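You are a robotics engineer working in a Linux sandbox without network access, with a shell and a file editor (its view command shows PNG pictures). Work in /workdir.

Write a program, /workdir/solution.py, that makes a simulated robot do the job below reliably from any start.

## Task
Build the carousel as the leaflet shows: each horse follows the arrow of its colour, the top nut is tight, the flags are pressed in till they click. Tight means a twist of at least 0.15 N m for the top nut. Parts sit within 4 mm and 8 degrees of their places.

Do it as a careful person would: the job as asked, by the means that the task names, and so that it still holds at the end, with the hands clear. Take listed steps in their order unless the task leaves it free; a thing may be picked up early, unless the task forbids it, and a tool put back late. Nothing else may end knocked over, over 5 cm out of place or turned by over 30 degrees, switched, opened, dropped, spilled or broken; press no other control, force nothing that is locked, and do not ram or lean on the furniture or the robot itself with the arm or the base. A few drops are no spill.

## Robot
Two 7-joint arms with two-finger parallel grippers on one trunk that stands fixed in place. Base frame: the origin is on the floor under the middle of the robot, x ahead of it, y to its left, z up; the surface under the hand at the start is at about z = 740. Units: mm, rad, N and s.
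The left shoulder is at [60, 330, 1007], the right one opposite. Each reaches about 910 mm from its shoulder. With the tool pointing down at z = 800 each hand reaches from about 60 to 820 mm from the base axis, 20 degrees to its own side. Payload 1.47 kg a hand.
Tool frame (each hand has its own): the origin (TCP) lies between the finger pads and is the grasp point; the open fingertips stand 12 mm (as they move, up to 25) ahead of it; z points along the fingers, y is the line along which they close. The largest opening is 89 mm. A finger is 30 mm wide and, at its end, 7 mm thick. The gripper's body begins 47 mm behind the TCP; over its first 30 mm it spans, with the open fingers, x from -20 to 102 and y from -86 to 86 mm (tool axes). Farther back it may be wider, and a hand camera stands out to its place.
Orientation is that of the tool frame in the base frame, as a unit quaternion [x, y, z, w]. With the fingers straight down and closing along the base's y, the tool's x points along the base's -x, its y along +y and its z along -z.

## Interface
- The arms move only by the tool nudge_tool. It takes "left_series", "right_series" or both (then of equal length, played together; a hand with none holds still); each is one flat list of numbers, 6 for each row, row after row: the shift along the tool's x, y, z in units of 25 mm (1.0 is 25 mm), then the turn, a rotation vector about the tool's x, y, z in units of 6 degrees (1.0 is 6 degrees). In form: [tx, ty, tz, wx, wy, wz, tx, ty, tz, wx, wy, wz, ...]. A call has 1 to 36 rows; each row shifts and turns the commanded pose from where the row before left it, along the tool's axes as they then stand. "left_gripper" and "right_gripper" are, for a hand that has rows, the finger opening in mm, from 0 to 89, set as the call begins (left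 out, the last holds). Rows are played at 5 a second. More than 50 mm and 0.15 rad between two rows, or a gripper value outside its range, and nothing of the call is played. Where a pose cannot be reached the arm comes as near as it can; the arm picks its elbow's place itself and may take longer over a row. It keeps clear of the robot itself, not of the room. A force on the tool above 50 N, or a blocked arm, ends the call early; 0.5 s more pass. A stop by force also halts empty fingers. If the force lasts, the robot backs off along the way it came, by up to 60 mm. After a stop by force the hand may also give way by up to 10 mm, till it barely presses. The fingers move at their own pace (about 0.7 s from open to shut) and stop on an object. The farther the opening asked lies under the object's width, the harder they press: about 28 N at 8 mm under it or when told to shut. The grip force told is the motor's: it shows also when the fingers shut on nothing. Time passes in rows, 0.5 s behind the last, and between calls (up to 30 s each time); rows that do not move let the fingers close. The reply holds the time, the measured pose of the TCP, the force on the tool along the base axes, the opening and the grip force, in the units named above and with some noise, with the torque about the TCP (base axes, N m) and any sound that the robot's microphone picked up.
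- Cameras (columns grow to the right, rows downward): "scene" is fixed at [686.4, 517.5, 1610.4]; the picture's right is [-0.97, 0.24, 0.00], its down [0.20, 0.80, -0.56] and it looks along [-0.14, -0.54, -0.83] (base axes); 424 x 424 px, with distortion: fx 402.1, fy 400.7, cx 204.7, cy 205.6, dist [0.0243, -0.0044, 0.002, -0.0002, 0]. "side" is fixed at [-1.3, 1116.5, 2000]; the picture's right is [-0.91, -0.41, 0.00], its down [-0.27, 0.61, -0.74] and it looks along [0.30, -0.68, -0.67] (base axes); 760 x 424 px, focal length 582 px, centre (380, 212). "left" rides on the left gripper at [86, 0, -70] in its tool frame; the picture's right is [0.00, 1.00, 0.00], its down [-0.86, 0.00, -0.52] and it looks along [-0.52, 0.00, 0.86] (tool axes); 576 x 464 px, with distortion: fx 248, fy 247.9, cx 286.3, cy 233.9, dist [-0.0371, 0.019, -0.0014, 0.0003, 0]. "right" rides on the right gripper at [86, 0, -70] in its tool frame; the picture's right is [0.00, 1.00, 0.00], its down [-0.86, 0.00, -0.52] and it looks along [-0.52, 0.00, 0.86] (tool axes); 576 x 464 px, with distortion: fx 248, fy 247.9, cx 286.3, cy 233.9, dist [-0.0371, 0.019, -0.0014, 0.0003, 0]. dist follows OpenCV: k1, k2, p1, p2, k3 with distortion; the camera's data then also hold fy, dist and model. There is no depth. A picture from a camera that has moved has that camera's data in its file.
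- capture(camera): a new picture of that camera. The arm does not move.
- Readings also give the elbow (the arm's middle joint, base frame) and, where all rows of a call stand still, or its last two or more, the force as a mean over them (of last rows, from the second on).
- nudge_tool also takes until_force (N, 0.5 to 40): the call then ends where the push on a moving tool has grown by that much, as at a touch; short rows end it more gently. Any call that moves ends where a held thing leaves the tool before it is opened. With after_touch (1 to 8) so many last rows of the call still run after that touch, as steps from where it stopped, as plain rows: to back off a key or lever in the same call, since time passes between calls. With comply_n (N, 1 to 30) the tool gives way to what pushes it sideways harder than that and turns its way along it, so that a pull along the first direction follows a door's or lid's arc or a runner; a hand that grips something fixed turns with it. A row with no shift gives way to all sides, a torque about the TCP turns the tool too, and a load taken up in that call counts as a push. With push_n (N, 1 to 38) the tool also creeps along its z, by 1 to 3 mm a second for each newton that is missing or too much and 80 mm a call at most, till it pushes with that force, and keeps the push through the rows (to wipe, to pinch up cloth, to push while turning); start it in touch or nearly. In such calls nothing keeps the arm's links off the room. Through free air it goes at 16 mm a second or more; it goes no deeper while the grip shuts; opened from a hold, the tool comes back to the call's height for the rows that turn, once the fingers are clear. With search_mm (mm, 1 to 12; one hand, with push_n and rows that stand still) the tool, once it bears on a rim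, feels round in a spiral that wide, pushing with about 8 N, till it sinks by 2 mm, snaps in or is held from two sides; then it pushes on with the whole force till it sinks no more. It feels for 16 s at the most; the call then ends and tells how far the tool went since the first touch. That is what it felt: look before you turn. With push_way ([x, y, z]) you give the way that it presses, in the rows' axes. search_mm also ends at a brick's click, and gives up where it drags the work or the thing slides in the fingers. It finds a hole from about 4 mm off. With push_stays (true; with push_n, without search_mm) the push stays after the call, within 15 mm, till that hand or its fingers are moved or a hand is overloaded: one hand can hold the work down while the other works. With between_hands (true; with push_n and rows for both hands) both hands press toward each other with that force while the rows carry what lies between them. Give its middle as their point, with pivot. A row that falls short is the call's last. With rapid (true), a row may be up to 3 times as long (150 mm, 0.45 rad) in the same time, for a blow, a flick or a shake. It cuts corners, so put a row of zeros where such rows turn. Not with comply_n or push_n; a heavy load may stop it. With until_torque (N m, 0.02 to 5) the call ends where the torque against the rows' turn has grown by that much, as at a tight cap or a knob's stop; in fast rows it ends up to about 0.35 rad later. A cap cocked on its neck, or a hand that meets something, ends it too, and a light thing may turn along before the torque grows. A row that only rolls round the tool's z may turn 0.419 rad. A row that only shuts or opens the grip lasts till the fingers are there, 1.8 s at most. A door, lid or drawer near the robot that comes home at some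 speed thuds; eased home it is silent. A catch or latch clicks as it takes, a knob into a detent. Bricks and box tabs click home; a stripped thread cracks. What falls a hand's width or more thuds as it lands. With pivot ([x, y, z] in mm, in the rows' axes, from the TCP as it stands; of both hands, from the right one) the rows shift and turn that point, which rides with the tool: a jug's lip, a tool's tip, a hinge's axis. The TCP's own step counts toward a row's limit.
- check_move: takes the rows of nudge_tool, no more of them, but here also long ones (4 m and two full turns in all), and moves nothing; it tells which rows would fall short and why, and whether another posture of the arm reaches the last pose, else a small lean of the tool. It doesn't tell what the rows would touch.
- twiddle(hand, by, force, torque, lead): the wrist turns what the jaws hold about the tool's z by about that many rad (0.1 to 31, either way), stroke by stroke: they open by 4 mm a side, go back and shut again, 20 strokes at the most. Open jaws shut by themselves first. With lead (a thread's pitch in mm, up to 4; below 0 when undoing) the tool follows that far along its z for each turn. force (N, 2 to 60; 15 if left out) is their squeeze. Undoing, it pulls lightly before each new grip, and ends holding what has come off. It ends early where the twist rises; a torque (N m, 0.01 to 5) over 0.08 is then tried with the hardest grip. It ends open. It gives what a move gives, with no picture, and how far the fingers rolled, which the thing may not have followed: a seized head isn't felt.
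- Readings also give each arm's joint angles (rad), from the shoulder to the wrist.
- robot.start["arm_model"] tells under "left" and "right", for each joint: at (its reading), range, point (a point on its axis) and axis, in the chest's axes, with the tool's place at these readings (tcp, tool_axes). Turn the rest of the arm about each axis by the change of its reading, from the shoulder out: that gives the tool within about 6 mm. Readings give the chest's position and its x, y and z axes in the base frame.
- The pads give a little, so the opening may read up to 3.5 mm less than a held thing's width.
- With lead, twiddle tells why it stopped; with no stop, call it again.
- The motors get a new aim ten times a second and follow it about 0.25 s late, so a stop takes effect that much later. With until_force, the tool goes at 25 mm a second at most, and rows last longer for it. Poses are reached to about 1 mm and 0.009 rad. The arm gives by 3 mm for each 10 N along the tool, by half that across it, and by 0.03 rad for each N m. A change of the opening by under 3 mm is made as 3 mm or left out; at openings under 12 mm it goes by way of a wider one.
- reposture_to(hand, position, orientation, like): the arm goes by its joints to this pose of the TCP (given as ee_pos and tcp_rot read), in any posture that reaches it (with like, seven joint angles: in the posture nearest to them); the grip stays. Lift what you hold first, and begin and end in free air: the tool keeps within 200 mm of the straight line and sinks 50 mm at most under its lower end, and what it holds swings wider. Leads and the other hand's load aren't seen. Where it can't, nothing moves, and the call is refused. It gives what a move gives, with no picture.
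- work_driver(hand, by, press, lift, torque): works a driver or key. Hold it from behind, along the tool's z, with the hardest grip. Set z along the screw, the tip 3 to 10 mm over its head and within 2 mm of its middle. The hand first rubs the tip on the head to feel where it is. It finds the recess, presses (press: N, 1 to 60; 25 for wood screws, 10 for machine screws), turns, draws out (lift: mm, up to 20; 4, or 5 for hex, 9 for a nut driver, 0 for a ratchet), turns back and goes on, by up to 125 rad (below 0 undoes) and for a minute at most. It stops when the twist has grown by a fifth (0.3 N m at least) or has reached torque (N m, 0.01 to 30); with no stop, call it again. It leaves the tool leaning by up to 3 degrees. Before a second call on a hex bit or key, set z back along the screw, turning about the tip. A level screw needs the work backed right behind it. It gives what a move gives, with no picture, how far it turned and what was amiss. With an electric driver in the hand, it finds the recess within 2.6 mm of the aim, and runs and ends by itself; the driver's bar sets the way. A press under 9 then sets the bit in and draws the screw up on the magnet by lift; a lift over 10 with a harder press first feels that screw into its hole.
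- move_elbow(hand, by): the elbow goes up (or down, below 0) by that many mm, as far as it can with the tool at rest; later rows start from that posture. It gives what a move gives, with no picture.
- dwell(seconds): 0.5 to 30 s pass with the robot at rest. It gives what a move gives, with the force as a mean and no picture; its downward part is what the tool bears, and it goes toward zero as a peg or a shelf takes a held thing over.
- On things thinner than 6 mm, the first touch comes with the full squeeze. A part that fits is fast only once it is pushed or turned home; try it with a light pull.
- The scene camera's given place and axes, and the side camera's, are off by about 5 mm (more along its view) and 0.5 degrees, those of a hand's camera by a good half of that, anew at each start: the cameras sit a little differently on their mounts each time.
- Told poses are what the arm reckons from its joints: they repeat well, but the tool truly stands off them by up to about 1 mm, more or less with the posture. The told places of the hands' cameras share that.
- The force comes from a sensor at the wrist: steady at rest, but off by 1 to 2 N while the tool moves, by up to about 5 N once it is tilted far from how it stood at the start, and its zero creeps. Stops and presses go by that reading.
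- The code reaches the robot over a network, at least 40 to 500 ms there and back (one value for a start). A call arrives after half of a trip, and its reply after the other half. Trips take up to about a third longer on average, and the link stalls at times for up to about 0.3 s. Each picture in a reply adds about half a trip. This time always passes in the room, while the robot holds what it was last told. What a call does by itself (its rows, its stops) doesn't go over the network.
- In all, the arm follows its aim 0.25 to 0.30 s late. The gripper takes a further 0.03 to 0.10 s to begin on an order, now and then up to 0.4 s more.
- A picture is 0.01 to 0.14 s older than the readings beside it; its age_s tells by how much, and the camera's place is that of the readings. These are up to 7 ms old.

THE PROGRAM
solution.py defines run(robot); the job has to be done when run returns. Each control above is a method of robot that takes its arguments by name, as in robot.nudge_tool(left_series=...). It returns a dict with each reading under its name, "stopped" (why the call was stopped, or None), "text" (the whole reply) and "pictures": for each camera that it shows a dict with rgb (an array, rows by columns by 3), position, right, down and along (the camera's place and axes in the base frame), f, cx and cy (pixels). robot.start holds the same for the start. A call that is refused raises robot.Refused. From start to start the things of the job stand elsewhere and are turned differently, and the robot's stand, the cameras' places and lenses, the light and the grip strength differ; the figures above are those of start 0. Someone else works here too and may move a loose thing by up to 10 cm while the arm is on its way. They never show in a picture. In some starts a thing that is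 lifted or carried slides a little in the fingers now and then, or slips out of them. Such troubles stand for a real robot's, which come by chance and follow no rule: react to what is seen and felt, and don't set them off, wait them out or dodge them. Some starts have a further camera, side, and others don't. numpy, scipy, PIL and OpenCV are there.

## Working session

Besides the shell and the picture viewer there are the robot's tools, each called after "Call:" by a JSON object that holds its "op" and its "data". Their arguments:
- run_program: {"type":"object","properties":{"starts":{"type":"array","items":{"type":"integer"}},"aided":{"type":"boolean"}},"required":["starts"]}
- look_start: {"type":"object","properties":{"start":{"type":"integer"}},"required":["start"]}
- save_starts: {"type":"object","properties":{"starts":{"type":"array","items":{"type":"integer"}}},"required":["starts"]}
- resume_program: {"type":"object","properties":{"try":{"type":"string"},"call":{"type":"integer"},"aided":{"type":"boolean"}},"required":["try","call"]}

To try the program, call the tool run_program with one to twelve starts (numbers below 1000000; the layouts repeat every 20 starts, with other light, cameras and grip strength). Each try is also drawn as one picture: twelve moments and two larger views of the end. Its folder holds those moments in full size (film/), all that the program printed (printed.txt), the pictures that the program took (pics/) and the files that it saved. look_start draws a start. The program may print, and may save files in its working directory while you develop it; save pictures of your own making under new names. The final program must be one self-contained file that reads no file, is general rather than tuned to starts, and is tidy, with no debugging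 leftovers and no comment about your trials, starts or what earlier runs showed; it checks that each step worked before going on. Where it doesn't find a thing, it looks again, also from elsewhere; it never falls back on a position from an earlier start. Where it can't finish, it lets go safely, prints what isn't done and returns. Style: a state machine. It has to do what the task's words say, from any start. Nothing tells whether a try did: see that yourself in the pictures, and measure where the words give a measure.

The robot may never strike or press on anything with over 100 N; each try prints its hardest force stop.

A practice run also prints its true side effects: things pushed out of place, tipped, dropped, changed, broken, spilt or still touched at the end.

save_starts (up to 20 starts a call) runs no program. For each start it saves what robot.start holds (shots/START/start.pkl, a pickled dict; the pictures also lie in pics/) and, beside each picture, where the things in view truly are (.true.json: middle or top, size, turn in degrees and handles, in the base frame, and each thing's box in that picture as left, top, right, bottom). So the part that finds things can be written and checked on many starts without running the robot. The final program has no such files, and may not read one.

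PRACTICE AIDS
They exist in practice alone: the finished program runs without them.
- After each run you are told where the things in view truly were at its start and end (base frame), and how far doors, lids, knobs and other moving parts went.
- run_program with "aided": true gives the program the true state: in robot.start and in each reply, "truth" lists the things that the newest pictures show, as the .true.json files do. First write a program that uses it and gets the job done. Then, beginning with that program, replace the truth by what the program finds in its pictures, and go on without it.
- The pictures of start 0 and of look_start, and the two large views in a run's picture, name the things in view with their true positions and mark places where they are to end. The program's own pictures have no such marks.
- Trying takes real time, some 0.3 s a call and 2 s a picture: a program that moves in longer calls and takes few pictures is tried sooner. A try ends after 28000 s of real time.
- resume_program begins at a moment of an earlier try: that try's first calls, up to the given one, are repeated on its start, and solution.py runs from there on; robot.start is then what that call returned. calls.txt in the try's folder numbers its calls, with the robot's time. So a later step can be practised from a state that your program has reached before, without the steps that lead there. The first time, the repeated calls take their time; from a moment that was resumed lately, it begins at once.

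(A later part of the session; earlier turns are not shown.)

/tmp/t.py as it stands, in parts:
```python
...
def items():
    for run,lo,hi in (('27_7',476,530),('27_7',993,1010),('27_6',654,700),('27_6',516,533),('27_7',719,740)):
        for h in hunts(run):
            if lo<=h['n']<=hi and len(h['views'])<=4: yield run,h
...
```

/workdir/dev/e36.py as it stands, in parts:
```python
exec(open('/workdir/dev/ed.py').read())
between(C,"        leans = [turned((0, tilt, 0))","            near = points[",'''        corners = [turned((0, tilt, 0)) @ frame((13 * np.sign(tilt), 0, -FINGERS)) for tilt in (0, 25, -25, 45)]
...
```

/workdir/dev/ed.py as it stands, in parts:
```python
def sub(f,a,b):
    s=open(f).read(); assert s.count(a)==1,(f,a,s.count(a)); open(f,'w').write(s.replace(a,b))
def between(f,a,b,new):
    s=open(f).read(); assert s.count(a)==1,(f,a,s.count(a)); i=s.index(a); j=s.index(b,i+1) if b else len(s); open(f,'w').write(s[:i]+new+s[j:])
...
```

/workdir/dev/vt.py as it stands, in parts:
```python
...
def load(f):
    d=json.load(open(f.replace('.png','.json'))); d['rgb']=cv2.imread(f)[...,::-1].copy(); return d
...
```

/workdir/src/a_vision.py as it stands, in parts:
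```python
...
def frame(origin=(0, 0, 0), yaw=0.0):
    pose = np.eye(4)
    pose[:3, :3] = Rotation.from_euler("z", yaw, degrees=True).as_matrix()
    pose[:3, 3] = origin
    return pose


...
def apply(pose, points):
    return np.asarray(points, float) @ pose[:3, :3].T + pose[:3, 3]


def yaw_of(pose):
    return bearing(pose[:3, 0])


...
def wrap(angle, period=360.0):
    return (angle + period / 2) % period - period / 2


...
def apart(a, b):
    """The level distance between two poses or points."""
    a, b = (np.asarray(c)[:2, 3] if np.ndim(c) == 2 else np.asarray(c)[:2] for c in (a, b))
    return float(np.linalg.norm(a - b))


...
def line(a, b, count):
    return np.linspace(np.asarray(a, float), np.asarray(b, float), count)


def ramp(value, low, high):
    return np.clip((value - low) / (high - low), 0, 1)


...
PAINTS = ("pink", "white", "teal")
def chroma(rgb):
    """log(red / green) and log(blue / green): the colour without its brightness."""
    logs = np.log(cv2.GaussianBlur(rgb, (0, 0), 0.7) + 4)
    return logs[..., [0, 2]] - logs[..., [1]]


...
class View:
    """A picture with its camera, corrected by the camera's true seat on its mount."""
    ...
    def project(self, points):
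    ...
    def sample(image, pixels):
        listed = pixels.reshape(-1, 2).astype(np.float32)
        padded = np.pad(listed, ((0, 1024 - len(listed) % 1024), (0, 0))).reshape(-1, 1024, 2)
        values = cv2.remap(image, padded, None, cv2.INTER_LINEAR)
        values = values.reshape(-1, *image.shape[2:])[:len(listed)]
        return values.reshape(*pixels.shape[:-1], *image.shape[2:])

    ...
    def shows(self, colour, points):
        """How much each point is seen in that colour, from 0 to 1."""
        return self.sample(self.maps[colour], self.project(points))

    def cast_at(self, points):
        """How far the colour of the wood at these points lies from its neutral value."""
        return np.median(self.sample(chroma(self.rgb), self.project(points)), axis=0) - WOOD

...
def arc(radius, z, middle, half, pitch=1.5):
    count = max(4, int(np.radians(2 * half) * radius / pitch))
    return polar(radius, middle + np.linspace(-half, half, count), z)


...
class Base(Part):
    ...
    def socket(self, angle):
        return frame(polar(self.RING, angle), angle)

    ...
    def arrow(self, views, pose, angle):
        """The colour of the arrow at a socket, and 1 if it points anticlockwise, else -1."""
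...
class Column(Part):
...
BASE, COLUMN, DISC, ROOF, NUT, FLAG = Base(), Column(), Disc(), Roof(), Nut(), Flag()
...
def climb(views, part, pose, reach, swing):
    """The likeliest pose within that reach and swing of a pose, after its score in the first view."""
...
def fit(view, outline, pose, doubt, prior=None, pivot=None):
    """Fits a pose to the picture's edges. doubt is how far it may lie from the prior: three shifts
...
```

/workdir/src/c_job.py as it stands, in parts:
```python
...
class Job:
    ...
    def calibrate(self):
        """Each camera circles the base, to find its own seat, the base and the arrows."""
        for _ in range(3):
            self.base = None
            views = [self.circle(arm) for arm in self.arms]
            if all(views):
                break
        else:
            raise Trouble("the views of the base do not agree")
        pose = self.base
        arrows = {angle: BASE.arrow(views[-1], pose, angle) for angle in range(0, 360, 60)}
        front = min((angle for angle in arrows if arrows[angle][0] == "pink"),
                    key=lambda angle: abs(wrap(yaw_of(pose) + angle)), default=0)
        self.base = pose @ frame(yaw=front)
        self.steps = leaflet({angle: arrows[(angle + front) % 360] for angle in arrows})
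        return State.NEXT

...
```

```bash
cd /workdir && sed -n 130,400p src/a_vision.py; ls runs/038_start137/pics/*.png | head -30 | xargs -n1 basename | tr '\n' ' '; head -45 runs/038_start137/calls.txt | tr '\n' ';'
```

```text
            "wood": ramp(v, -0.26, -0.34) * ramp(v, -0.78, -0.62) * ramp(u, 0.0, 0.1)
            * ramp(u, 0.55, 0.42) * lit,
            "gold": ramp(v + 0.6 * (u - 0.25), -0.56, -0.74) * ramp(u, -0.05, 0.1) * lit,
            "warmth": ramp(v + 0.6 * (u - 0.25), -0.2, -1.0) * ramp(u, -0.45, -0.2) * lit,
            "yellow": ramp(v, -0.7, -1.05) * lit,
            "dark": ramp(light, 0.36, 0.2) * ramp(np.hypot(u, v), 0.5, 0.35),
            "hole": ramp(light, 0.5, 0.3),
            "spot": ramp(contrast, 0.05, 0.25) * ramp(rough[..., 1] / (rough[..., 0] + 4), 1.2, 1.5),
        }
        maps["stripe"] = np.maximum(maps["red"], maps["white"])
        maps["paint"] = np.max([maps[colour] for colour in PAINTS], axis=0)
        return {name: image.astype(np.float32) for name, image in maps.items()}

    def project(self, points):
        local = (np.asarray(points, float) - self.eye) @ self.camera[:3, :3]
        depth = np.maximum(local[..., 2], 1e-3)
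        x, y = np.clip(local[..., 0] / depth, -3, 3), np.clip(local[..., 1] / depth, -3, 3)
        k1, k2, p1, p2, k3 = self.dist
        r2 = x * x + y * y
        gain = 1 + r2 * (k1 + r2 * (k2 + r2 * k3))
        bent = np.stack([x * gain + 2 * p1 * x * y + p2 * (r2 + 2 * x * x),
                         y * gain + 2 * p2 * x * y + p1 * (r2 + 2 * y * y)], -1)
        return bent * self.focal + self.middle

    @staticmethod
    def sample(image, pixels):
        listed = pixels.reshape(-1, 2).astype(np.float32)
        padded = np.pad(listed, ((0, 1024 - len(listed) % 1024), (0, 0))).reshape(-1, 1024, 2)
        values = cv2.remap(image, padded, None, cv2.INTER_LINEAR)
        values = values.reshape(-1, *image.shape[2:])[:len(listed)]
        return values.reshape(*pixels.shape[:-1], *image.shape[2:])

    def faces(self, points):
        """Which points lie in the part of the picture that the fingers leave free."""
        pixels = self.project(points)
        return np.all((pixels > 12) & (pixels < self.middle * [2, 1] + [-12, 28]), axis=-1)

    def shows(self, colour, points):
        """How much each point is seen in that colour, from 0 to 1."""
        return self.sample(self.maps[colour], self.project(points))

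    def cast_at(self, points):
        """How far the colour of the wood at these points lies from its neutral value."""
        return np.median(self.sample(chroma(self.rgb), self.project(points)), axis=0) - WOOD

    def edges(self, curve, colour, reach):
        """Finds, next to each point of a curve, a step that has that colour on its left only.

        Gives the points that have one, the step's pixel, its normal and its strength."""
        pixels = self.project(curve)
        along = np.gradient(pixels, axis=0)
        along /= np.linalg.norm(along, axis=1, keepdims=True) + 1e-9
        left = along[:, ::-1] * [1, -1]
        offsets = np.arange(-reach - 2, reach + 2.01, 0.5)
        across = pixels[:, None] + offsets[:, None] * left[:, None]
        profile, tint, dark = (sum(self.sample(image, across + s * along[:, None]) for s in (-0.8, 0, 0.8)) / 3
                               for image in (self.linear, self.maps[colour], self.maps["dark"]))
        step = profile[:, 4:] - profile[:, :-4] + profile[:, 3:-1] - profile[:, 1:-3]
        slope = np.linalg.norm(step, axis=2) / 2
        before, top, after = slope[:, 1:-3], slope[:, 2:-2], slope[:, 3:-1]
        strength = top / (np.linalg.norm(profile[:, 4:-4], axis=2) + 0.02)
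        good = (top >= before) & (top >= after) & (strength > 0.06) & (tint[:, 8:] - tint[:, :-8] > 0.2)
        if colour != "hole":
            good &= np.maximum(dark[:, 8:], dark[:, :-8]) < 0.5
        offsets = offsets[4:-4] + 0.25 * (after - before) / np.maximum(2 * top - before - after, 1e-6)
        best = np.arange(len(pixels)), np.argmax(good * top * np.exp(-0.5 * (offsets / reach) ** 2), axis=1)
        found = pixels + offsets[best][:, None] * left
        good = good[best] & np.all((found > 4) & (found < np.array(self.rgb.shape[1::-1]) - 5), axis=1)
        return curve[good], found[good], left[good], np.minimum(strength[best][good] / 0.3, 1)


# ---------------------------------------------------------------- the kit

def lathe(profile, count, rings=4):
    """Points and outward normals of a turned surface; the profile runs from below upward."""
    points, normals = [], []
    angles = (np.arange(count) + 0.5) * 360 / count
    for (r0, z0), (r1, z1) in zip(profile, profile[1:]):
        for share in (np.arange(rings) + 0.5) / rings:
            points.append(polar(r0 + (r1 - r0) * share, angles, z0 + (z1 - z0) * share))
            normals.append(polar(z1 - z0, angles, r0 - r1) / np.hypot(z1 - z0, r0 - r1))
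    return np.concatenate(points), np.concatenate(normals)


def flat(points):
    points = np.asarray(points, float).reshape(-1, 3)
    return points, np.tile(UP, (len(points), 1))


def filled(corners, pitch):
    """Grid points inside a polygon."""
    corners = np.array(corners, np.float32)
    axes = [np.arange(low + pitch / 2, high, pitch) for low, high in zip(corners.min(0), corners.max(0))]
    return np.array([(a, b) for a in axes[0] for b in axes[1]
                     if cv2.pointPolygonTest(corners, (float(a), float(b)), False) > 0])


def plate(corners, half_width):
    """Points throughout an upright plate with that outline in x and z."""
    layers = np.linspace(0.3 - half_width, half_width - 0.3, int(1.5 * half_width) + 1)
    return np.array([(x, y, z) for x, z in filled(corners, 1.0) for y in layers])


def spun(profile, pitch=2.0):
    """Points throughout a turned body; the profile runs from below upward."""
    rings = filled([(0, profile[0][1])] + profile + [(0, profile[-1][1])], pitch)
    return np.concatenate([arc(radius, z, 0, 180, pitch) for radius, z in rings])


def block(xs, ys, zs, pitch=4.0):
    """Points throughout a box."""
    axes = [np.linspace(low, high, int(abs(high - low) / pitch) + 2) for low, high in (xs, ys, zs)]
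    return np.stack(np.meshgrid(*axes), -1).reshape(-1, 3)


def striped(points, normals, red_at):
    red = np.cos(6 * (np.arctan2(points[:, 1], points[:, 0]) - np.radians(red_at))) > 0
    return [("red", points[red], normals[red]), ("white", points[~red], normals[~red])]


def arc(radius, z, middle, half, pitch=1.5):
    count = max(4, int(np.radians(2 * half) * radius / pitch))
    return polar(radius, middle + np.linspace(-half, half, count), z)


def drum(eye, radius, low, high, colour, pitch=1.5):
    """The near lower rim and the two sides of an upright cylinder, as seen from the eye."""
    toward = bearing(eye)
    half = np.degrees(np.arccos(min(radius / max(np.hypot(*eye[:2]), 1e-6), 0.95)))
    count = max(3, int((high - low) / pitch / 2))
    sides = [(colour, polar(radius, toward + s * half, np.linspace(low + 1.5, high - 1.5, count)[::s]))
             for s in (-1, 1)]
    return [(colour, arc(radius, low, toward, half, pitch))] + sides


class Part:
    """A part's shape about its axis, with the origin at its lower end.

    cloud: (colour, points, normals) of its surface; core: the same, whichever way it is turned;
    solid: (colour, points) throughout it; stand: points on the rack or dowel that it comes on;
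    pinches: (height, width) where it may be taken when it has fallen; foot: the radius that it stands on;
    outline(eye): (colour, curve) of the edges that an eye there sees, the colour on the curve's left."""
    period = 360.0
    rest = lead = 0.0
    least = 0.6
    slender = False
    stand = np.zeros((0, 3))

    @cached_property
    def points(self):
        return np.concatenate([points for _, points in self.solid])

    def outline(self, eye):
        raise NotImplementedError


class Base(Part):
    """The origin is the middle of the platform; x points at one of the six sockets."""
    name, period, least = "base", 60.0, 0.35
    HEIGHT, RADIUS, RING, ROD, SOCKET = 19.0, 75.0, 53.0, 151.0, 15.0
    height = 0.0

    def __init__(self):
        rim = [("red", *lathe([(75, -15), (75, 0), (72, 0)], 36, 1))]
        inside = np.concatenate([polar(53, np.arange(30, 360, 60)), arc(39, 0, 0, 170, 20), arc(67, 0, 0, 170, 20)])
        paint = [(x, y, 0) for x in (-7.5, -5, 5, 7.5) for y in (-9, -5, 0, 5, 9)]
        self.core = rim + [("wood", *flat(arc(67, 0, 0, 170, 25))), ("paint", *flat(arc(53, 0, 0, 175, 13)))]
        self.cloud = rim + [("wood", *flat(inside)),
                            ("paint", *flat([apply(self.socket(60 * k), paint) for k in range(6)]))]
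        rod, patch = spun([(4, 0), (4, self.ROD)]), block((-9, 9), (-16, 16), (0, 0), 2)
        self.points = np.concatenate([spun([(76, -1.5), (76, 0.5)]), rod])
        self.solid = [("wood", rod), ("paint", np.concatenate([apply(self.socket(60 * k), patch) for k in range(6)]))]

    def socket(self, angle):
        return frame(polar(self.RING, angle), angle)

    def outline(self, eye):
        curves = [("wood", arc(71.8, 0, 0, 179, 4))]
        for angle in range(0, 360, 60):
            socket = self.socket(angle)
            curves += [("hole", apply(socket @ frame(yaw=side), line((3.2, -1.2, 0), (3.2, 1.2, 0), 3)))
                       for side in (0, 90, 180, 270)]
            curves += [("paint", apply(socket, line((9 * s, -6 * s, 0), (9 * s, 6 * s, 0), 5))) for s in (-1, 1)]
        return curves

    def arrow(self, views, pose, angle):
        """The colour of the arrow at a socket, and 1 if it points anticlockwise, else -1."""
        def seen(colour, points):
            points = apply(pose @ self.socket(angle), points)
            return np.median([view.shows(colour, points).mean() for view in views])

        colour = max(PAINTS, key=lambda paint: seen(paint, arc(7, 0, 0, 160, 3)))
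        return colour, max((1, -1), key=lambda way: seen(colour, line((0, 14 * way, 0), (0, 16 * way, 0), 3)))


class Column(Part):
    name, period = "column", 60.0
    height, width, radius, hold = 88.0, 34.0, 17.0, 100.0
    pinches, foot, grain, stand = ((74, 34), (44, 34)), 17.0, 4.5, spun([(4, 0), (4, 14)])

    def __init__(self):
        surface = lathe([(17, 0), (17, 88), (6, 88)], 48, 6)
        self.cloud = striped(*surface, 15)
        self.core = [(colour, *lathe([(17, 0), (17, 88), (6, 88)], 11, 2)) for colour in ("red", "white")]
        self.solid = [("stripe", spun([(17, 0), (17, 88)]))]

    def outline(self, eye):
        toward = bearing(eye)
        seams = [("red" if angle % 60 else "white", polar(17, angle, np.linspace(5, 83, 12)))
                 for angle in range(0, 360, 30) if abs(wrap(angle - toward)) < 50]
        return drum(eye, 17, 0, 88, "stripe") + seams + [("stripe", arc(17, 88, toward + 180, 90))]


class Disc(Part):
    name, period, rest = "canopy disc", 60.0, 12.0
    height, width, radius, hold = 23.0, 26.0, 76.0, 34.5
    pinches, foot, grain, stand = ((18, 26),), 13.0, 9.0, block((-20, 20), (-20, 20), (0, 0), 2)
    THICK, RING = 8.0, 64.0

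    def __init__(self):
        rim = [("teal", *flat(arc(72, 8, 0, 178, 6)))]
        self.core = [("teal", *flat(arc(r, 8, 0, 165, 30))) for r in (57, 69)]
        self.cloud = rim + [("spot", *flat(polar(self.RING, np.arange(0, 360, 60), 8)))]
        plank = spun([(75, 0), (75, 8)])
        self.solid = [("teal", plank[np.hypot(*plank.T[:2]) > 40]), ("wood", spun([(13, 8), (13, 23)]))]

    def outline(self, eye):
        toward = bearing(eye)
        curves = [arc(13, 8, toward, 70)[::-1], arc(13, 23, toward + 180, 70)[::-1]]
        holes = [("spot", polar(self.RING, angle, 8) + arc(2.65, 0, 0, 168, 1)) for angle in range(0, 360, 60)]
        for angle in range(0, 360, 10):
            near = eye @ polar(1, angle) > self.radius
            curves.append(polar(69.2, angle, 0 if near else 8) + arc(6.8, 0, angle, 40, 2))
        return [("teal", curve) for curve in curves] + holes


class Roof(Part):
    name, period = "roof", 60.0
    height, width, radius, hold = 42.0, 28.0, 50.0, 54.5
    pinches, foot, grain = ((37, 28),), 14.0, 6.0

    def __init__(self):
        hub = [("gold", *lathe([(14, 28), (14, 42), (6, 42)], 12, 2))]
        self.cloud = striped(*lathe([(50, 1), (14, 28)], 48, 5), 45) + hub
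        self.core = [(colour, *lathe([(50, 1), (20, 24)], 11, 2)) for colour in ("red", "white")] + hub
        cone = spun([(50, 0), (14, 28)])
        self.solid = [("stripe", cone[np.hypot(*cone.T[:2]) > 28]), ("gold", spun([(14, 28), (14, 42)]))]

    def outline(self, eye):
        toward = bearing(eye)
        seams = [("white" if angle % 60 else "red", line(polar(46, angle, 4), polar(18, angle, 25), 8))
                 for angle in range(0, 360, 30) if abs(wrap(angle - toward)) < 100]
        return seams + [("stripe", arc(50, 0.5, toward, 110, 2)), ("gold", arc(14, 28, toward, 70))]


class Canopy(Part):
    """The disc with the roof clamped onto it; roof is that part's pose in the disc's frame."""
    name, period, least = "canopy", 60.0, 0.4

    def __init__(self, roof):
        self.roof = roof
        self.core, self.cloud = ([(colour, apply(roof, points), normals @ roof[:3, :3].T)
                                  for colour, points, normals in cloud] for cloud in (ROOF.core, ROOF.cloud))

    def outline(self, eye):
        stripes = ROOF.outline(apply(np.linalg.inv(self.roof), eye))
        return DISC.outline(eye) + [(colour, apply(self.roof, curve)) for colour, curve in stripes]


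class Nut(Part):
    name, period = "top nut", 0.0
000_left.png 000_right.png 000_scene.png 000_side.png 004_right.png 007_right.png 010_right.png 012_right.png 015_right.png 019_left.png 021_left.png 024_left.png 026_left.png 029_left.png 031_left.png 036_right.png 038_right.png 042_right.png 045_right.png 053_right.png 055_right.png 058_right.png 066_right.png 071_left.png 075_left.png 081_left.png 083_left.png 089_left.png 092_left.png 097_left.png 1 5.6 s reposture_to;2 8.1 s reposture_to;3 8.3 s capture;4 10.8 s reposture_to;5 11.0 s capture;6 19.1 s reposture_to;7 19.3 s capture;8 23.7 s reposture_to;9 23.9 s capture;10 28.0 s reposture_to;11 28.2 s capture;12 32.4 s reposture_to;13 38.0 s reposture_to;14 38.2 s capture;15 41.7 s reposture_to;16 41.9 s capture;17 45.8 s reposture_to;18 45.9 s capture;19 49.9 s reposture_to;20 50.1 s capture;21 58.4 s reposture_to;22 58.6 s capture;23 61.8 s reposture_to;24 62.0 s capture;25 68.9 s reposture_to;26 74.9 s reposture_to;27 75.1 s capture;28 77.6 s reposture_to;29 77.8 s capture;30 108.8 s reposture_to;31 110.1 s nudge_tool;32 110.3 s capture;33 111.6 s nudge_tool;34 113.7 s nudge_tool;35 113.9 s capture;36 115.1 s nudge_tool;37 116.6 s nudge_tool;38 118.1 s nudge_tool;39 120.2 s nudge_tool;40 122.8 s nudge_tool;41 123.0 s capture;42 127.5 s nudge_tool;43 127.7 s capture;44 130.1 s nudge_tool;45 130.3 s capture;
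```

```bash
cd /workdir && cat dev/ld.py | head -40; cat runs/038_start137/pics/019_left.json | head -c 600; echo; nproc; cat dev/ed.py; grep -n "def look_round" -A22 src/b_arm.py; grep -n "def look(" -A10 src/b_arm.py; grep -n "self.cast\|self.mount" src/b_arm.py
python3 -c "
import cv2,numpy as np
d='runs/038_start137/pics/'
ims=[cv2.imread(d+n+'.png')[0:330,130:450] for n in '004_right 007_right 010_right 012_right 015_left 019_left 021_left 024_left'.split() if __import__('os').path.exists(d+n+'.png')]
while len(ims)<8: ims.append(ims[0]*0)
cv2.imwrite('/tmp/c137.png',np.vstack([np.hstack(ims[:4]),np.hstack(ims[4:8])]))
"; ls runs/038_start137/pics | head -32 | tr '\n' ' '
```

```text
import sys,time,pickle,io,glob
src=''.join(open('/workdir/src/'+f).read() for f in ('a_vision.py','a_vision2.py','b_arm.py','c_job.py')); exec(src)
np.set_printoptions(precision=1,suppress=True,linewidth=200)
PARTS={p.name:p for p in (BASE,COLUMN,DISC,ROOF,NUT,FLAG,*HORSES.values())}
class R: start=pickle.load(open('/workdir/shots/0/start.pkl','rb'))
def tl(t): return f"tilt {lean_of(t):.0f}@{bearing(-t[:3,2]):.0f} cam{yaw_of(t):.0f}"
def loadjob(run,n):
    r=run.split('_'); d=glob.glob(f'/workdir/runs/{int(r[0]):03d}_start{r[1]}')[0]; st=pickle.load(open(d+'/states.pkl','rb'))
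    link=Link(R); arms={s:Arm.__new__(Arm) for s in ('right','left')}
    class U(pickle.Unpickler):
        def persistent_load(s,i): return PARTS[i[1:]] if i[0]=='P' else link if i=='L' else Step if i=='S' else arms[i[1:]]
    name,dd,steps,ad=U(io.BytesIO(st[max(k for k in st if k<=n)])).load()
    job=Job.__new__(Job); job.__dict__.update(dd); job.steps=[]
    for s in steps: job.steps.append(Step(s['part'],s['seat'])); job.steps[-1].__dict__.update(s)
    for a in ad: arms[a['side']].__dict__.update(a)
    return job
{"position": [439.9, 50.4, 1020.3], "right": [-0.0008, 1.0, 0.0011], "down": [0.6924, -0.0003, 0.7215], "along": [0.7215, 0.0014, -0.6924], "f": 248.0, "cx": 286.3, "cy": 233.9, "fy": 247.9, "dist": [-0.0371, 0.019, -0.0014, 0.0003, 0], "model": "radial", "age_s": 0.038}
2
def sub(f,a,b):
    s=open(f).read(); assert s.count(a)==1,(f,a,s.count(a)); open(f,'w').write(s.replace(a,b))
def between(f,a,b,new):
    s=open(f).read(); assert s.count(a)==1,(f,a,s.count(a)); i=s.index(a); j=s.index(b,i+1) if b else len(s); open(f,'w').write(s[:i]+new+s[j:])
A,A2,B,C=('/workdir/src/'+f for f in ('a_vision.py','a_vision2.py','b_arm.py','c_job.py'))
229:    def look_round(self, place, height=975.0, turn=0.0, wider=0.0):
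230-        """Views of a place from four sides."""
231-        ahead = bearing(place - self.shoulder)
232-        middle = self.shoulder + polar(min(apart(place, self.shoulder) - 8, SPAN - 15), ahead)
233-        for quarter, tilt in enumerate((15, -10, 0, -10)):
234-            facing = ahead + (210 + 90 * quarter + turn) * self.outward
235-            spot = middle + polar(20 + 2 * tilt + wider, facing) + polar(25, facing - 90)
236-            pose = self.above(upright(spot, facing) @ turned((0, -tilt, 0)), height)
237-            if self.travel(pose):
238-                yield self.look()
239-
240-    def park(self):
241-        if apart(self.aim, self.home) > 20:
242-            self.travel(self.home)
243-
244-
245-# ---------------------------------------------------------------- room for the hand
246-
247-Pinch = namedtuple("Pinch", "merit tool way width opening rights arm", defaults=[None])
248-
249-
250-@lru_cache
251-def hand(opening):
62:    def look(self):
63-        """A new view. The camera is placed by the tool's readings, so that the two always agree."""
64-        picture = self.link.call("capture", camera=self.side)["pictures"][self.side]
65-        position = self.pose[:3, 3] + camera_axes(picture) @ self.lever
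66-        return View({**picture, "position": position}, self.mount, self.cast)
67-
68-    def forward(self, joints):
69-        """The tool's pose and the elbow's place at these joint angles."""
70-        links = np.eye(4)
71-        turns = Rotation.from_rotvec(self.axes * (joints - self.zero)[:, None]).as_matrix()
72-        for index, (turn, pivot) in enumerate(zip(turns, self.pivots)):
48:        self.mount, self.cast, self.offset = np.zeros(6), np.zeros(2), np.zeros(3)
66:        return View({**picture, "position": position}, self.mount, self.cast)
000_left.json 000_left.png 000_right.json 000_right.png 000_scene.json 000_scene.png 000_side.json 000_side.png 004_right.json 004_right.png 007_right.json 007_right.png 010_right.json 010_right.png 012_right.json 012_right.png 015_right.json 015_right.png 019_left.json 019_left.png 021_left.json 021_left.png 024_left.json 024_left.png 026_left.json 026_left.png 029_left.json 029_left.png 031_left.json 031_left.png 036_right.json 036_right.png 
```

View /tmp/c137.png

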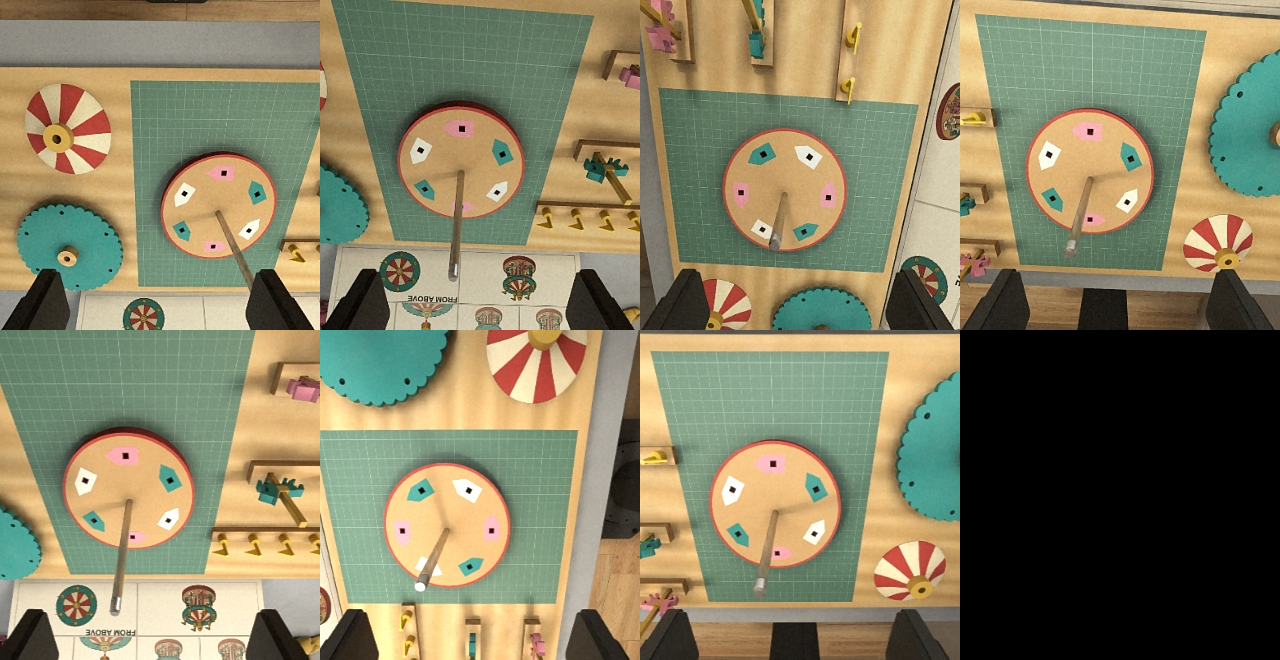

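```bash
cd /workdir && cat > dev/ar1.py <<'EOF'
import sys,json,os,glob
exec(open('/workdir/dev/ld.py').read())
np.set_printoptions(precision=2,suppress=True,linewidth=200)
def views_of(d):
    calls=[l.split() for l in open(d+'/calls.txt')]
    out={'left':[],'right':[]}
    for f in sorted(glob.glob(d+'/pics/0[0-2]*.png')):
        n,side=os.path.basename(f)[:-4].split('_')
        if side not in out or int(n)==0: continue
        p=json.load(open(f[:-4]+'.json')); p['rgb']=cv2.imread(f)[...,::-1]
        eye=np.array(p['position'])
        if apart(eye,(598,20))>200: continue
        out[side].append(p)
    res={}
    for side,ps in out.items():
        ps=ps[-4:] if side=='right' and len(ps)==5 else ps[1:5] if side=='right' else ps[:4]
        cast=np.zeros(2); vs=[]
        for p in ps:
            v=View(p,np.zeros(6),cast); pose=frame((598,20,768))
            pose=fit(v,BASE.outline,climb([v],BASE,pose,4,3)[1],(5,5,5,0,0,3))[0]
            if not vs: cast=v.cast_at(apply(pose,arc(66,0,0,175,10)))
            # move the camera so that the base is at the nominal pose
            v.camera=frame((598,20,768))@np.linalg.inv(pose)@v.camera; v.eye=v.camera[:3,3]
            vs.append(v)
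        res[side]=vs
    return res
if __name__=='__main__':
  for d in sys.argv[1:]:
    r=views_of(d); pose=frame((598,20,768))
    for side,vs in r.items():
        us=[np.median([v.sample(chroma(v.rgb),v.project(apply(pose@BASE.socket(a),arc(7,0,0,160,3))))[:,0].mean() for v in vs]) for a in range(0,360,60)]
        pk=[[np.median([v.shows(c,apply(pose@BASE.socket(a),arc(7,0,0,160,3))).mean() for v in vs]) for c in ('pink','white')] for a in (0,180)]
        tip=[np.median([v.shows('paint',apply(pose@BASE.socket(a),line((0,14,0),(0,16,0),3))).mean()-v.shows('paint',apply(pose@BASE.socket(a),line((0,-14,0),(0,-16,0),3))).mean() for v in vs]) for a in range(0,360,60)]
        print(d[-3:],side[0],len(vs),np.array(us),np.array(pk).ravel(),np.array(tip),flush=True)
EOF
export OMP_NUM_THREADS=1 OPENBLAS_NUM_THREADS=1
(timeout 70 python3 dev/ar1.py runs/038_start137 runs/038_start13[2-689] runs/038_start14* > /tmp/a1.txt 2>&1 &) ; timeout 70 python3 dev/ar1.py runs/035_start* > /tmp/a2.txt 2>&1; sleep 1; cat /tmp/a1.txt /tmp/a2.txt
```

```text
137 l 4 [ 0.28  0.   -0.68  0.36  0.   -0.63] [0.3  0.58 0.89 0.01] [0.33 0.87 0.91 0.73 0.89 0.87]
137 r 4 [ 0.31 -0.   -0.71  0.37  0.01 -0.66] [0.72 0.15 0.99 0.  ] [0.46 0.86 0.93 0.95 0.94 0.88]
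132 l 4 [ 0.36 -0.01 -0.78  0.38 -0.01 -0.73] [1. 0. 1. 0.] [0.82 0.9  0.91 0.86 0.8  0.87]
132 r 4 [ 0.39  0.02 -0.69  0.41  0.03 -0.64] [1. 0. 1. 0.] [0.78 0.81 0.68 0.77 0.83 0.79]
133 l 4 [ 0.33  0.   -0.71  0.39  0.02 -0.65] [0.87 0.02 1.   0.  ] [0.62 0.81 0.81 0.79 0.72 0.86]
133 r 4 [ 0.35  0.01 -0.7   0.38  0.01 -0.63] [0.99 0.   0.98 0.  ] [0.74 0.66 0.61 0.73 0.78 0.73]
134 l 4 [ 0.45  0.07 -0.69  0.47  0.07 -0.62] [1. 0. 1. 0.] [0.87 0.91 0.91 0.94 0.88 0.94]
134 r 4 [ 0.41  0.02 -0.74  0.42  0.03 -0.68] [1. 0. 1. 0.] [0.84 0.88 0.88 0.9  0.87 0.9 ]
135 l 4 [ 0.42  0.04 -0.69  0.44  0.05 -0.63] [1. 0. 1. 0.] [0.82 0.87 0.91 0.95 0.9  0.82]
135 r 4 [ 0.45  0.06 -0.68  0.47  0.07 -0.63] [1. 0. 1. 0.] [0.83 0.92 0.93 0.95 0.92 0.89]
136 l 4 [ 0.42  0.04 -0.69  0.44  0.05 -0.64] [1. 0. 1. 0.] [0.87 0.87 0.86 0.95 0.89 0.84]
136 r 4 [ 0.44  0.06 -0.67  0.46  0.07 -0.62] [1. 0. 1. 0.] [0.82 0.88 0.87 0.97 0.91 0.84]
138 l 4 [ 0.33  0.   -0.69  0.38  0.02 -0.64] [0.86 0.02 1.   0.  ] [0.6  0.86 0.8  0.88 0.77 0.84]
138 r 4 [ 0.32 -0.   -0.74  0.37 -0.   -0.69] [0.95 0.   0.97 0.  ] [0.8  0.9  0.92 0.84 0.95 0.89]
139 l 4 [ 0.42  0.04 -0.7   0.44  0.04 -0.65] [1. 0. 1. 0.] [0.84 0.87 0.82 0.86 0.74 0.84]
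139 r 4 [ 0.45  0.07 -0.68  0.47  0.07 -0.62] [1. 0. 1. 0.] [0.86 0.88 0.86 0.91 0.87 0.84]
140 l 4 [ 0.35  0.02 -0.67  0.41  0.05 -0.61] [0.72 0.14 1.   0.  ] [0.57 0.89 0.9  0.92 0.87 0.91]
140 r 4 [ 0.3   0.01 -0.62  0.37  0.02 -0.56] [0.35 0.48 0.85 0.08] [0.48 0.71 0.61 0.65 0.78 0.72]
141 l 4 [ 0.39  0.02 -0.7   0.41  0.03 -0.64] [1. 0. 1. 0.] [0.83 0.84 0.77 0.88 0.85 0.79]
141 r 4 [ 0.32  0.01 -0.71  0.39  0.   -0.65] [0.67 0.21 1.   0.  ] [0.56 0.88 0.91 0.88 0.94 0.88]
142 l 4 [ 0.38  0.01 -0.68  0.4   0.02 -0.63] [1. 0. 1. 0.] [0.77 0.79 0.66 0.88 0.73 0.65]
142 r 4 [ 0.36  0.   -0.7   0.42  0.02 -0.64] [0.94 0.01 1.   0.  ] [0.83 0.88 0.88 0.92 0.93 0.84]
143 l 4 [ 0.41  0.03 -0.73  0.42  0.04 -0.66] [1. 0. 1. 0.] [0.85 0.88 0.9  0.9  0.86 0.9 ]
143 r 4 [ 0.37  0.   -0.76  0.39  0.01 -0.7 ] [1. 0. 1. 0.] [0.87 0.93 0.91 0.86 0.89 0.96]
120 l 4 [ 0.42  0.04 -0.7   0.44  0.05 -0.65] [1. 0. 1. 0.] [0.86 0.89 0.88 0.93 0.89 0.88]
120 r 4 [ 0.42  0.04 -0.67  0.44  0.05 -0.61] [1. 0. 1. 0.] [0.79 0.83 0.75 0.88 0.84 0.81]
121 l 4 [ 0.41  0.03 -0.71  0.43  0.05 -0.65] [1. 0. 1. 0.] [0.83 0.91 0.92 0.91 0.92 0.88]
121 r 4 [ 0.39  0.04 -0.67  0.43  0.05 -0.62] [0.95 0.   1.   0.  ] [0.8  0.86 0.86 0.91 0.89 0.81]
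122 l 4 [ 0.39  0.03 -0.67  0.42  0.04 -0.61] [0.99 0.   1.   0.  ] [0.77 0.84 0.82 0.92 0.85 0.8 ]
122 r 4 [ 0.28  0.   -0.68  0.36  0.   -0.62] [0.24 0.61 0.85 0.05] [0.42 0.86 0.89 0.81 0.91 0.86]
123 l 4 [ 0.41  0.03 -0.74  0.43  0.04 -0.68] [1. 0. 1. 0.] [0.87 0.91 0.9  0.93 0.89 0.9 ]
123 r 4 [ 0.44  0.07 -0.62  0.46  0.07 -0.57] [1. 0. 1. 0.] [0.82 0.8  0.61 0.91 0.79 0.6 ]
124 l 4 [ 0.41  0.03 -0.72  0.43  0.04 -0.65] [1. 0. 1. 0.] [0.85 0.88 0.91 0.79 0.73 0.89]
124 r 4 [ 0.41  0.02 -0.68  0.43  0.04 -0.63] [1. 0. 1. 0.] [0.84 0.75 0.77 0.79 0.85 0.82]
125 l 4 [ 0.42  0.05 -0.67  0.44  0.05 -0.62] [1. 0. 1. 0.] [0.82 0.84 0.81 0.92 0.84 0.8 ]
125 r 4 [ 0.43  0.05 -0.64  0.45  0.05 -0.59] [1. 0. 1. 0.] [0.77 0.79 0.69 0.88 0.83 0.67]
126 l 4 [ 0.41  0.03 -0.71  0.43  0.04 -0.65] [1. 0. 1. 0.] [0.85 0.85 0.86 0.88 0.86 0.88]
126 r 4 [ 0.37  0.03 -0.7   0.41  0.03 -0.64] [0.93 0.01 1.   0.  ] [0.75 0.88 0.87 0.92 0.88 0.88]
127 l 4 [ 0.39  0.03 -0.73  0.42  0.03 -0.67] [1. 0. 1. 0.] [0.86 0.88 0.89 0.93 0.9  0.83]
127 r 4 [ 0.35 -0.02 -0.78  0.36 -0.02 -0.73] [1.   0.   0.97 0.01] [0.82 0.76 0.94 0.81 0.87 0.86]
128 l 4 [ 0.39  0.01 -0.73  0.4   0.02 -0.66] [1. 0. 1. 0.] [0.79 0.82 0.76 0.87 0.78 0.81]
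128 r 4 [ 0.39  0.02 -0.72  0.4   0.02 -0.67] [1. 0. 1. 0.] [0.83 0.85 0.83 0.89 0.85 0.79]
129 l 4 [ 0.41  0.03 -0.7   0.43  0.04 -0.66] [1. 0. 1. 0.] [0.84 0.89 0.83 0.92 0.84 0.83]
129 r 4 [ 0.44  0.06 -0.69  0.46  0.06 -0.64] [1. 0. 1. 0.] [0.86 0.84 0.89 0.95 0.92 0.85]
130 l 4 [ 0.43  0.05 -0.68  0.46  0.05 -0.63] [1. 0. 1. 0.] [0.88 0.91 0.83 0.93 0.87 0.75]
130 r 4 [ 0.46  0.08 -0.65  0.49  0.08 -0.61] [1. 0. 1. 0.] [0.85 0.9  0.81 0.94 0.91 0.69]
131 l 4 [ 0.42  0.04 -0.67  0.44  0.05 -0.62] [1. 0. 1. 0.] [0.83 0.82 0.85 0.94 0.9  0.77]
131 r 4 [ 0.4   0.02 -0.66  0.42  0.03 -0.62] [1. 0. 1. 0.] [0.76 0.77 0.61 0.85 0.82 0.65]
```

```bash
cd /workdir && for f in a_vision a_vision2 b_arm c_job; do cp src/$f.py dev/${f}_v8.py; done && cat > /tmp/e.py <<'EOF'
exec(open('/workdir/dev/ed.py').read())
between(A,'    def arrow(self, views, pose, angle):','class Column(Part):','''    def arrows(self, views, pose):
        """By its socket's angle, each arrow's colour, and 1 if it points anticlockwise, else -1.

        There are two of each colour, so they are told apart by their rank in redness, which holds in any light."""
        def seen(colour, angle, points):
            points = apply(pose @ self.socket(angle), points)
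            return np.median([view.shows(colour, points).mean() for view in views])

        def way(angle):
            return max((1, -1), key=lambda end: seen("paint", angle, line((0, 14 * end, 0), (0, 16 * end, 0), 3)))

        ranked = sorted(range(0, 360, 60), key=lambda angle: -seen("redness", angle, arc(7, 0, 0, 160, 3)))
        return {angle: (PAINTS[rank // 2], way(angle)) for rank, angle in enumerate(ranked)}


''')
sub(A,'''            "yellow": ramp(v, -0.7, -1.05) * lit,
''','''            "yellow": ramp(v, -0.7, -1.05) * lit,
            "redness": ramp(u, -1.0, 1.0),
''')
sub(C,'''        arrows = {angle: BASE.arrow(views[-1], pose, angle) for angle in range(0, 360, 60)}
        front = min((angle for angle in arrows if arrows[angle][0] == "pink"),
                    key=lambda angle: abs(wrap(yaw_of(pose) + angle)), default=0)
''','''        arrows = BASE.arrows(views[0] + views[1], pose)
        front = min((angle for angle in arrows if arrows[angle][0] == "pink"),
                    key=lambda angle: abs(wrap(yaw_of(pose) + angle)))
''')
EOF
python3 /tmp/e.py && cat > dev/ar2.py <<'EOF'
import sys
a=sys.argv[1:]; sys.argv=sys.argv[:1]
exec(open('/workdir/dev/ar1.py').read())
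for d in a:
    r=views_of(d); ar=BASE.arrows(r['right']+r['left'],frame((598,20,768)))
    print(d[-3:],[ar[k] for k in sorted(ar)],flush=True)
EOF
export OMP_NUM_THREADS=1 OPENBLAS_NUM_THREADS=1
(timeout 60 python3 dev/ar2.py runs/038_start* > /tmp/a1.txt 2>&1 &) ; timeout 60 python3 dev/ar2.py runs/035_start* > /tmp/a2.txt 2>&1; sleep 2; cat /tmp/a1.txt /tmp/a2.txt | cut -c5- | sort | uniq -c; grep -n "maps\b\|\.maps" src/*.py; grep -n "^PAINTS" src/*.py
```

```text
     24 [('pink', 1), ('white', 1), ('teal', 1), ('pink', 1), ('white', 1), ('teal', 1)]
src/a_vision.py:110:        self.maps = self._colour_maps(cast)
src/a_vision.py:116:    def _colour_maps(self, cast):
src/a_vision.py:123:        maps = {
src/a_vision.py:140:        maps["stripe"] = np.maximum(maps["red"], maps["white"])
src/a_vision.py:141:        maps["paint"] = np.max([maps[colour] for colour in PAINTS], axis=0)
src/a_vision.py:142:        return {name: image.astype(np.float32) for name, image in maps.items()}
src/a_vision.py:170:        return self.sample(self.maps[colour], self.project(points))
src/a_vision.py:187:                               for image in (self.linear, self.maps[colour], self.maps["dark"]))
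src/a_vision2.py:30:        hidden = view.maps["dark"]
src/a_vision2.py:36:                hidden = np.maximum(hidden, cv2.dilate(mask, disk(7)) * cv2.dilate(view.maps[colour], disk(5)))
src/a_vision2.py:39:            image = view.maps[colour]
src/a_vision2.py:41:                red = cv2.erode(view.maps["red"], disk(3))
src/a_vision2.py:44:                image = ramp(standing_out(view.maps["warmth"], 15 * scale), 0.03, 0.2)
src/a_vision.py:85:PAINTS = ("pink", "white", "teal")
```

View /workdir/runs/038_start132/film.png

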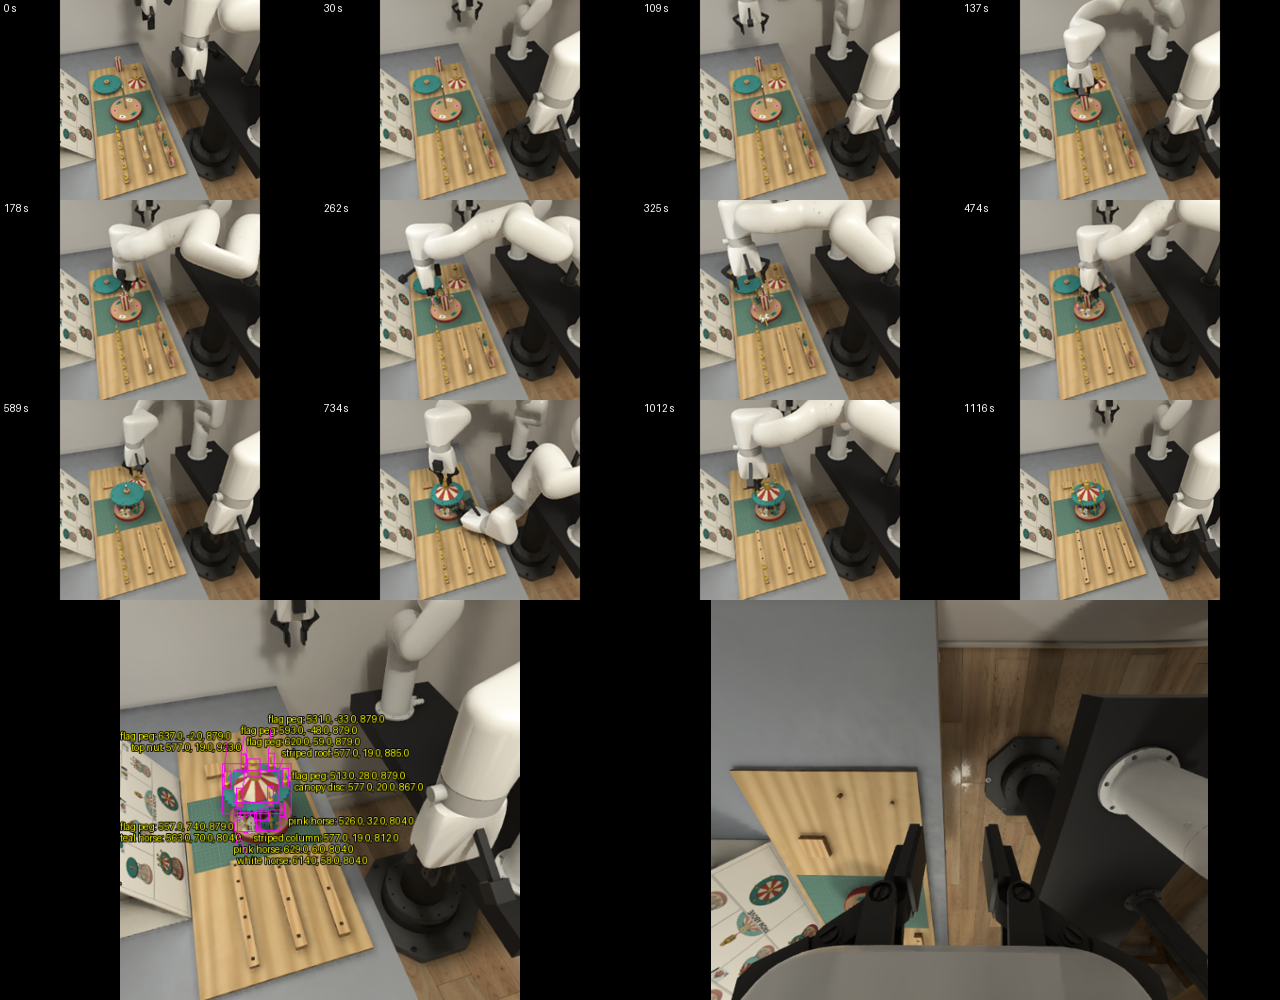

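```bash
cd /workdir && python3 -c "
import cv2,numpy as np,glob,json
d='runs/038_start135/pics/'
fs=sorted(glob.glob(d+'*.png')); print([f[-13:-4] for f in fs])
sel=[f for f in fs if 'right' in f and 200<int(f.split('/')[-1][:3])<300][:12]
ims=[cv2.putText(cv2.imread(f)[0:330,130:450].copy(),f[-13:-4],(5,15),0,0.5,(0,0,255),1) for f in sel]
while len(ims)<12: ims.append(ims[0]*0)
cv2.imwrite('/tmp/c135.png',np.vstack([np.hstack(ims[i:i+4]) for i in (0,4,8)]))
"
```

```text
['/000_left', '000_right', '000_scene', '/000_side', '003_right', '006_right', '009_right', '012_right', '014_right', '/019_left', '/022_left', '/024_left', '/027_left', '/030_left', '/032_left', '037_right', '039_right', '043_right', '046_right', '053_right', '055_right', '058_right', '066_right', '/071_left', '/075_left', '/081_left', '/083_left', '/088_left', '/091_left', '/096_left', '/099_left', '/105_left', '/108_left', '/113_left', '/117_left', '/121_left', '/125_left', '/131_left', '/133_left', '/137_left', '/140_left', '/145_left', '/148_left', '/153_left', '/156_left', '/162_left', '/165_left', '/169_left', '/173_left', '/181_left', '/183_left', '/188_left', '/192_left', '/196_left', '/199_left', '/206_left', '/208_left', '/211_left', '/215_left', '220_right', '223_right', '229_right', '231_right', '238_right', '246_right', '251_right', '259_right', '263_right', '266_right', '271_right', '273_right', '281_right', '284_right', '287_right', '293_right', '295_right', '297_right', '304_right', '382_right', '/386_left', '/389_left', '/395_left', '/397_left', '/404_left', '/408_left', '/411_left', '/417_left', '/419_left', '/428_left', '/432_left', '/435_left', '/441_left', '/443_left', '/450_left', '/454_left', '/457_left', '/463_left', '/465_left', '/472_left', '/476_left', '/479_left', '/485_left',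 '/487_left', '/495_left', '/500_left', '/503_left', '/509_left', '/511_left', '/517_left']
```

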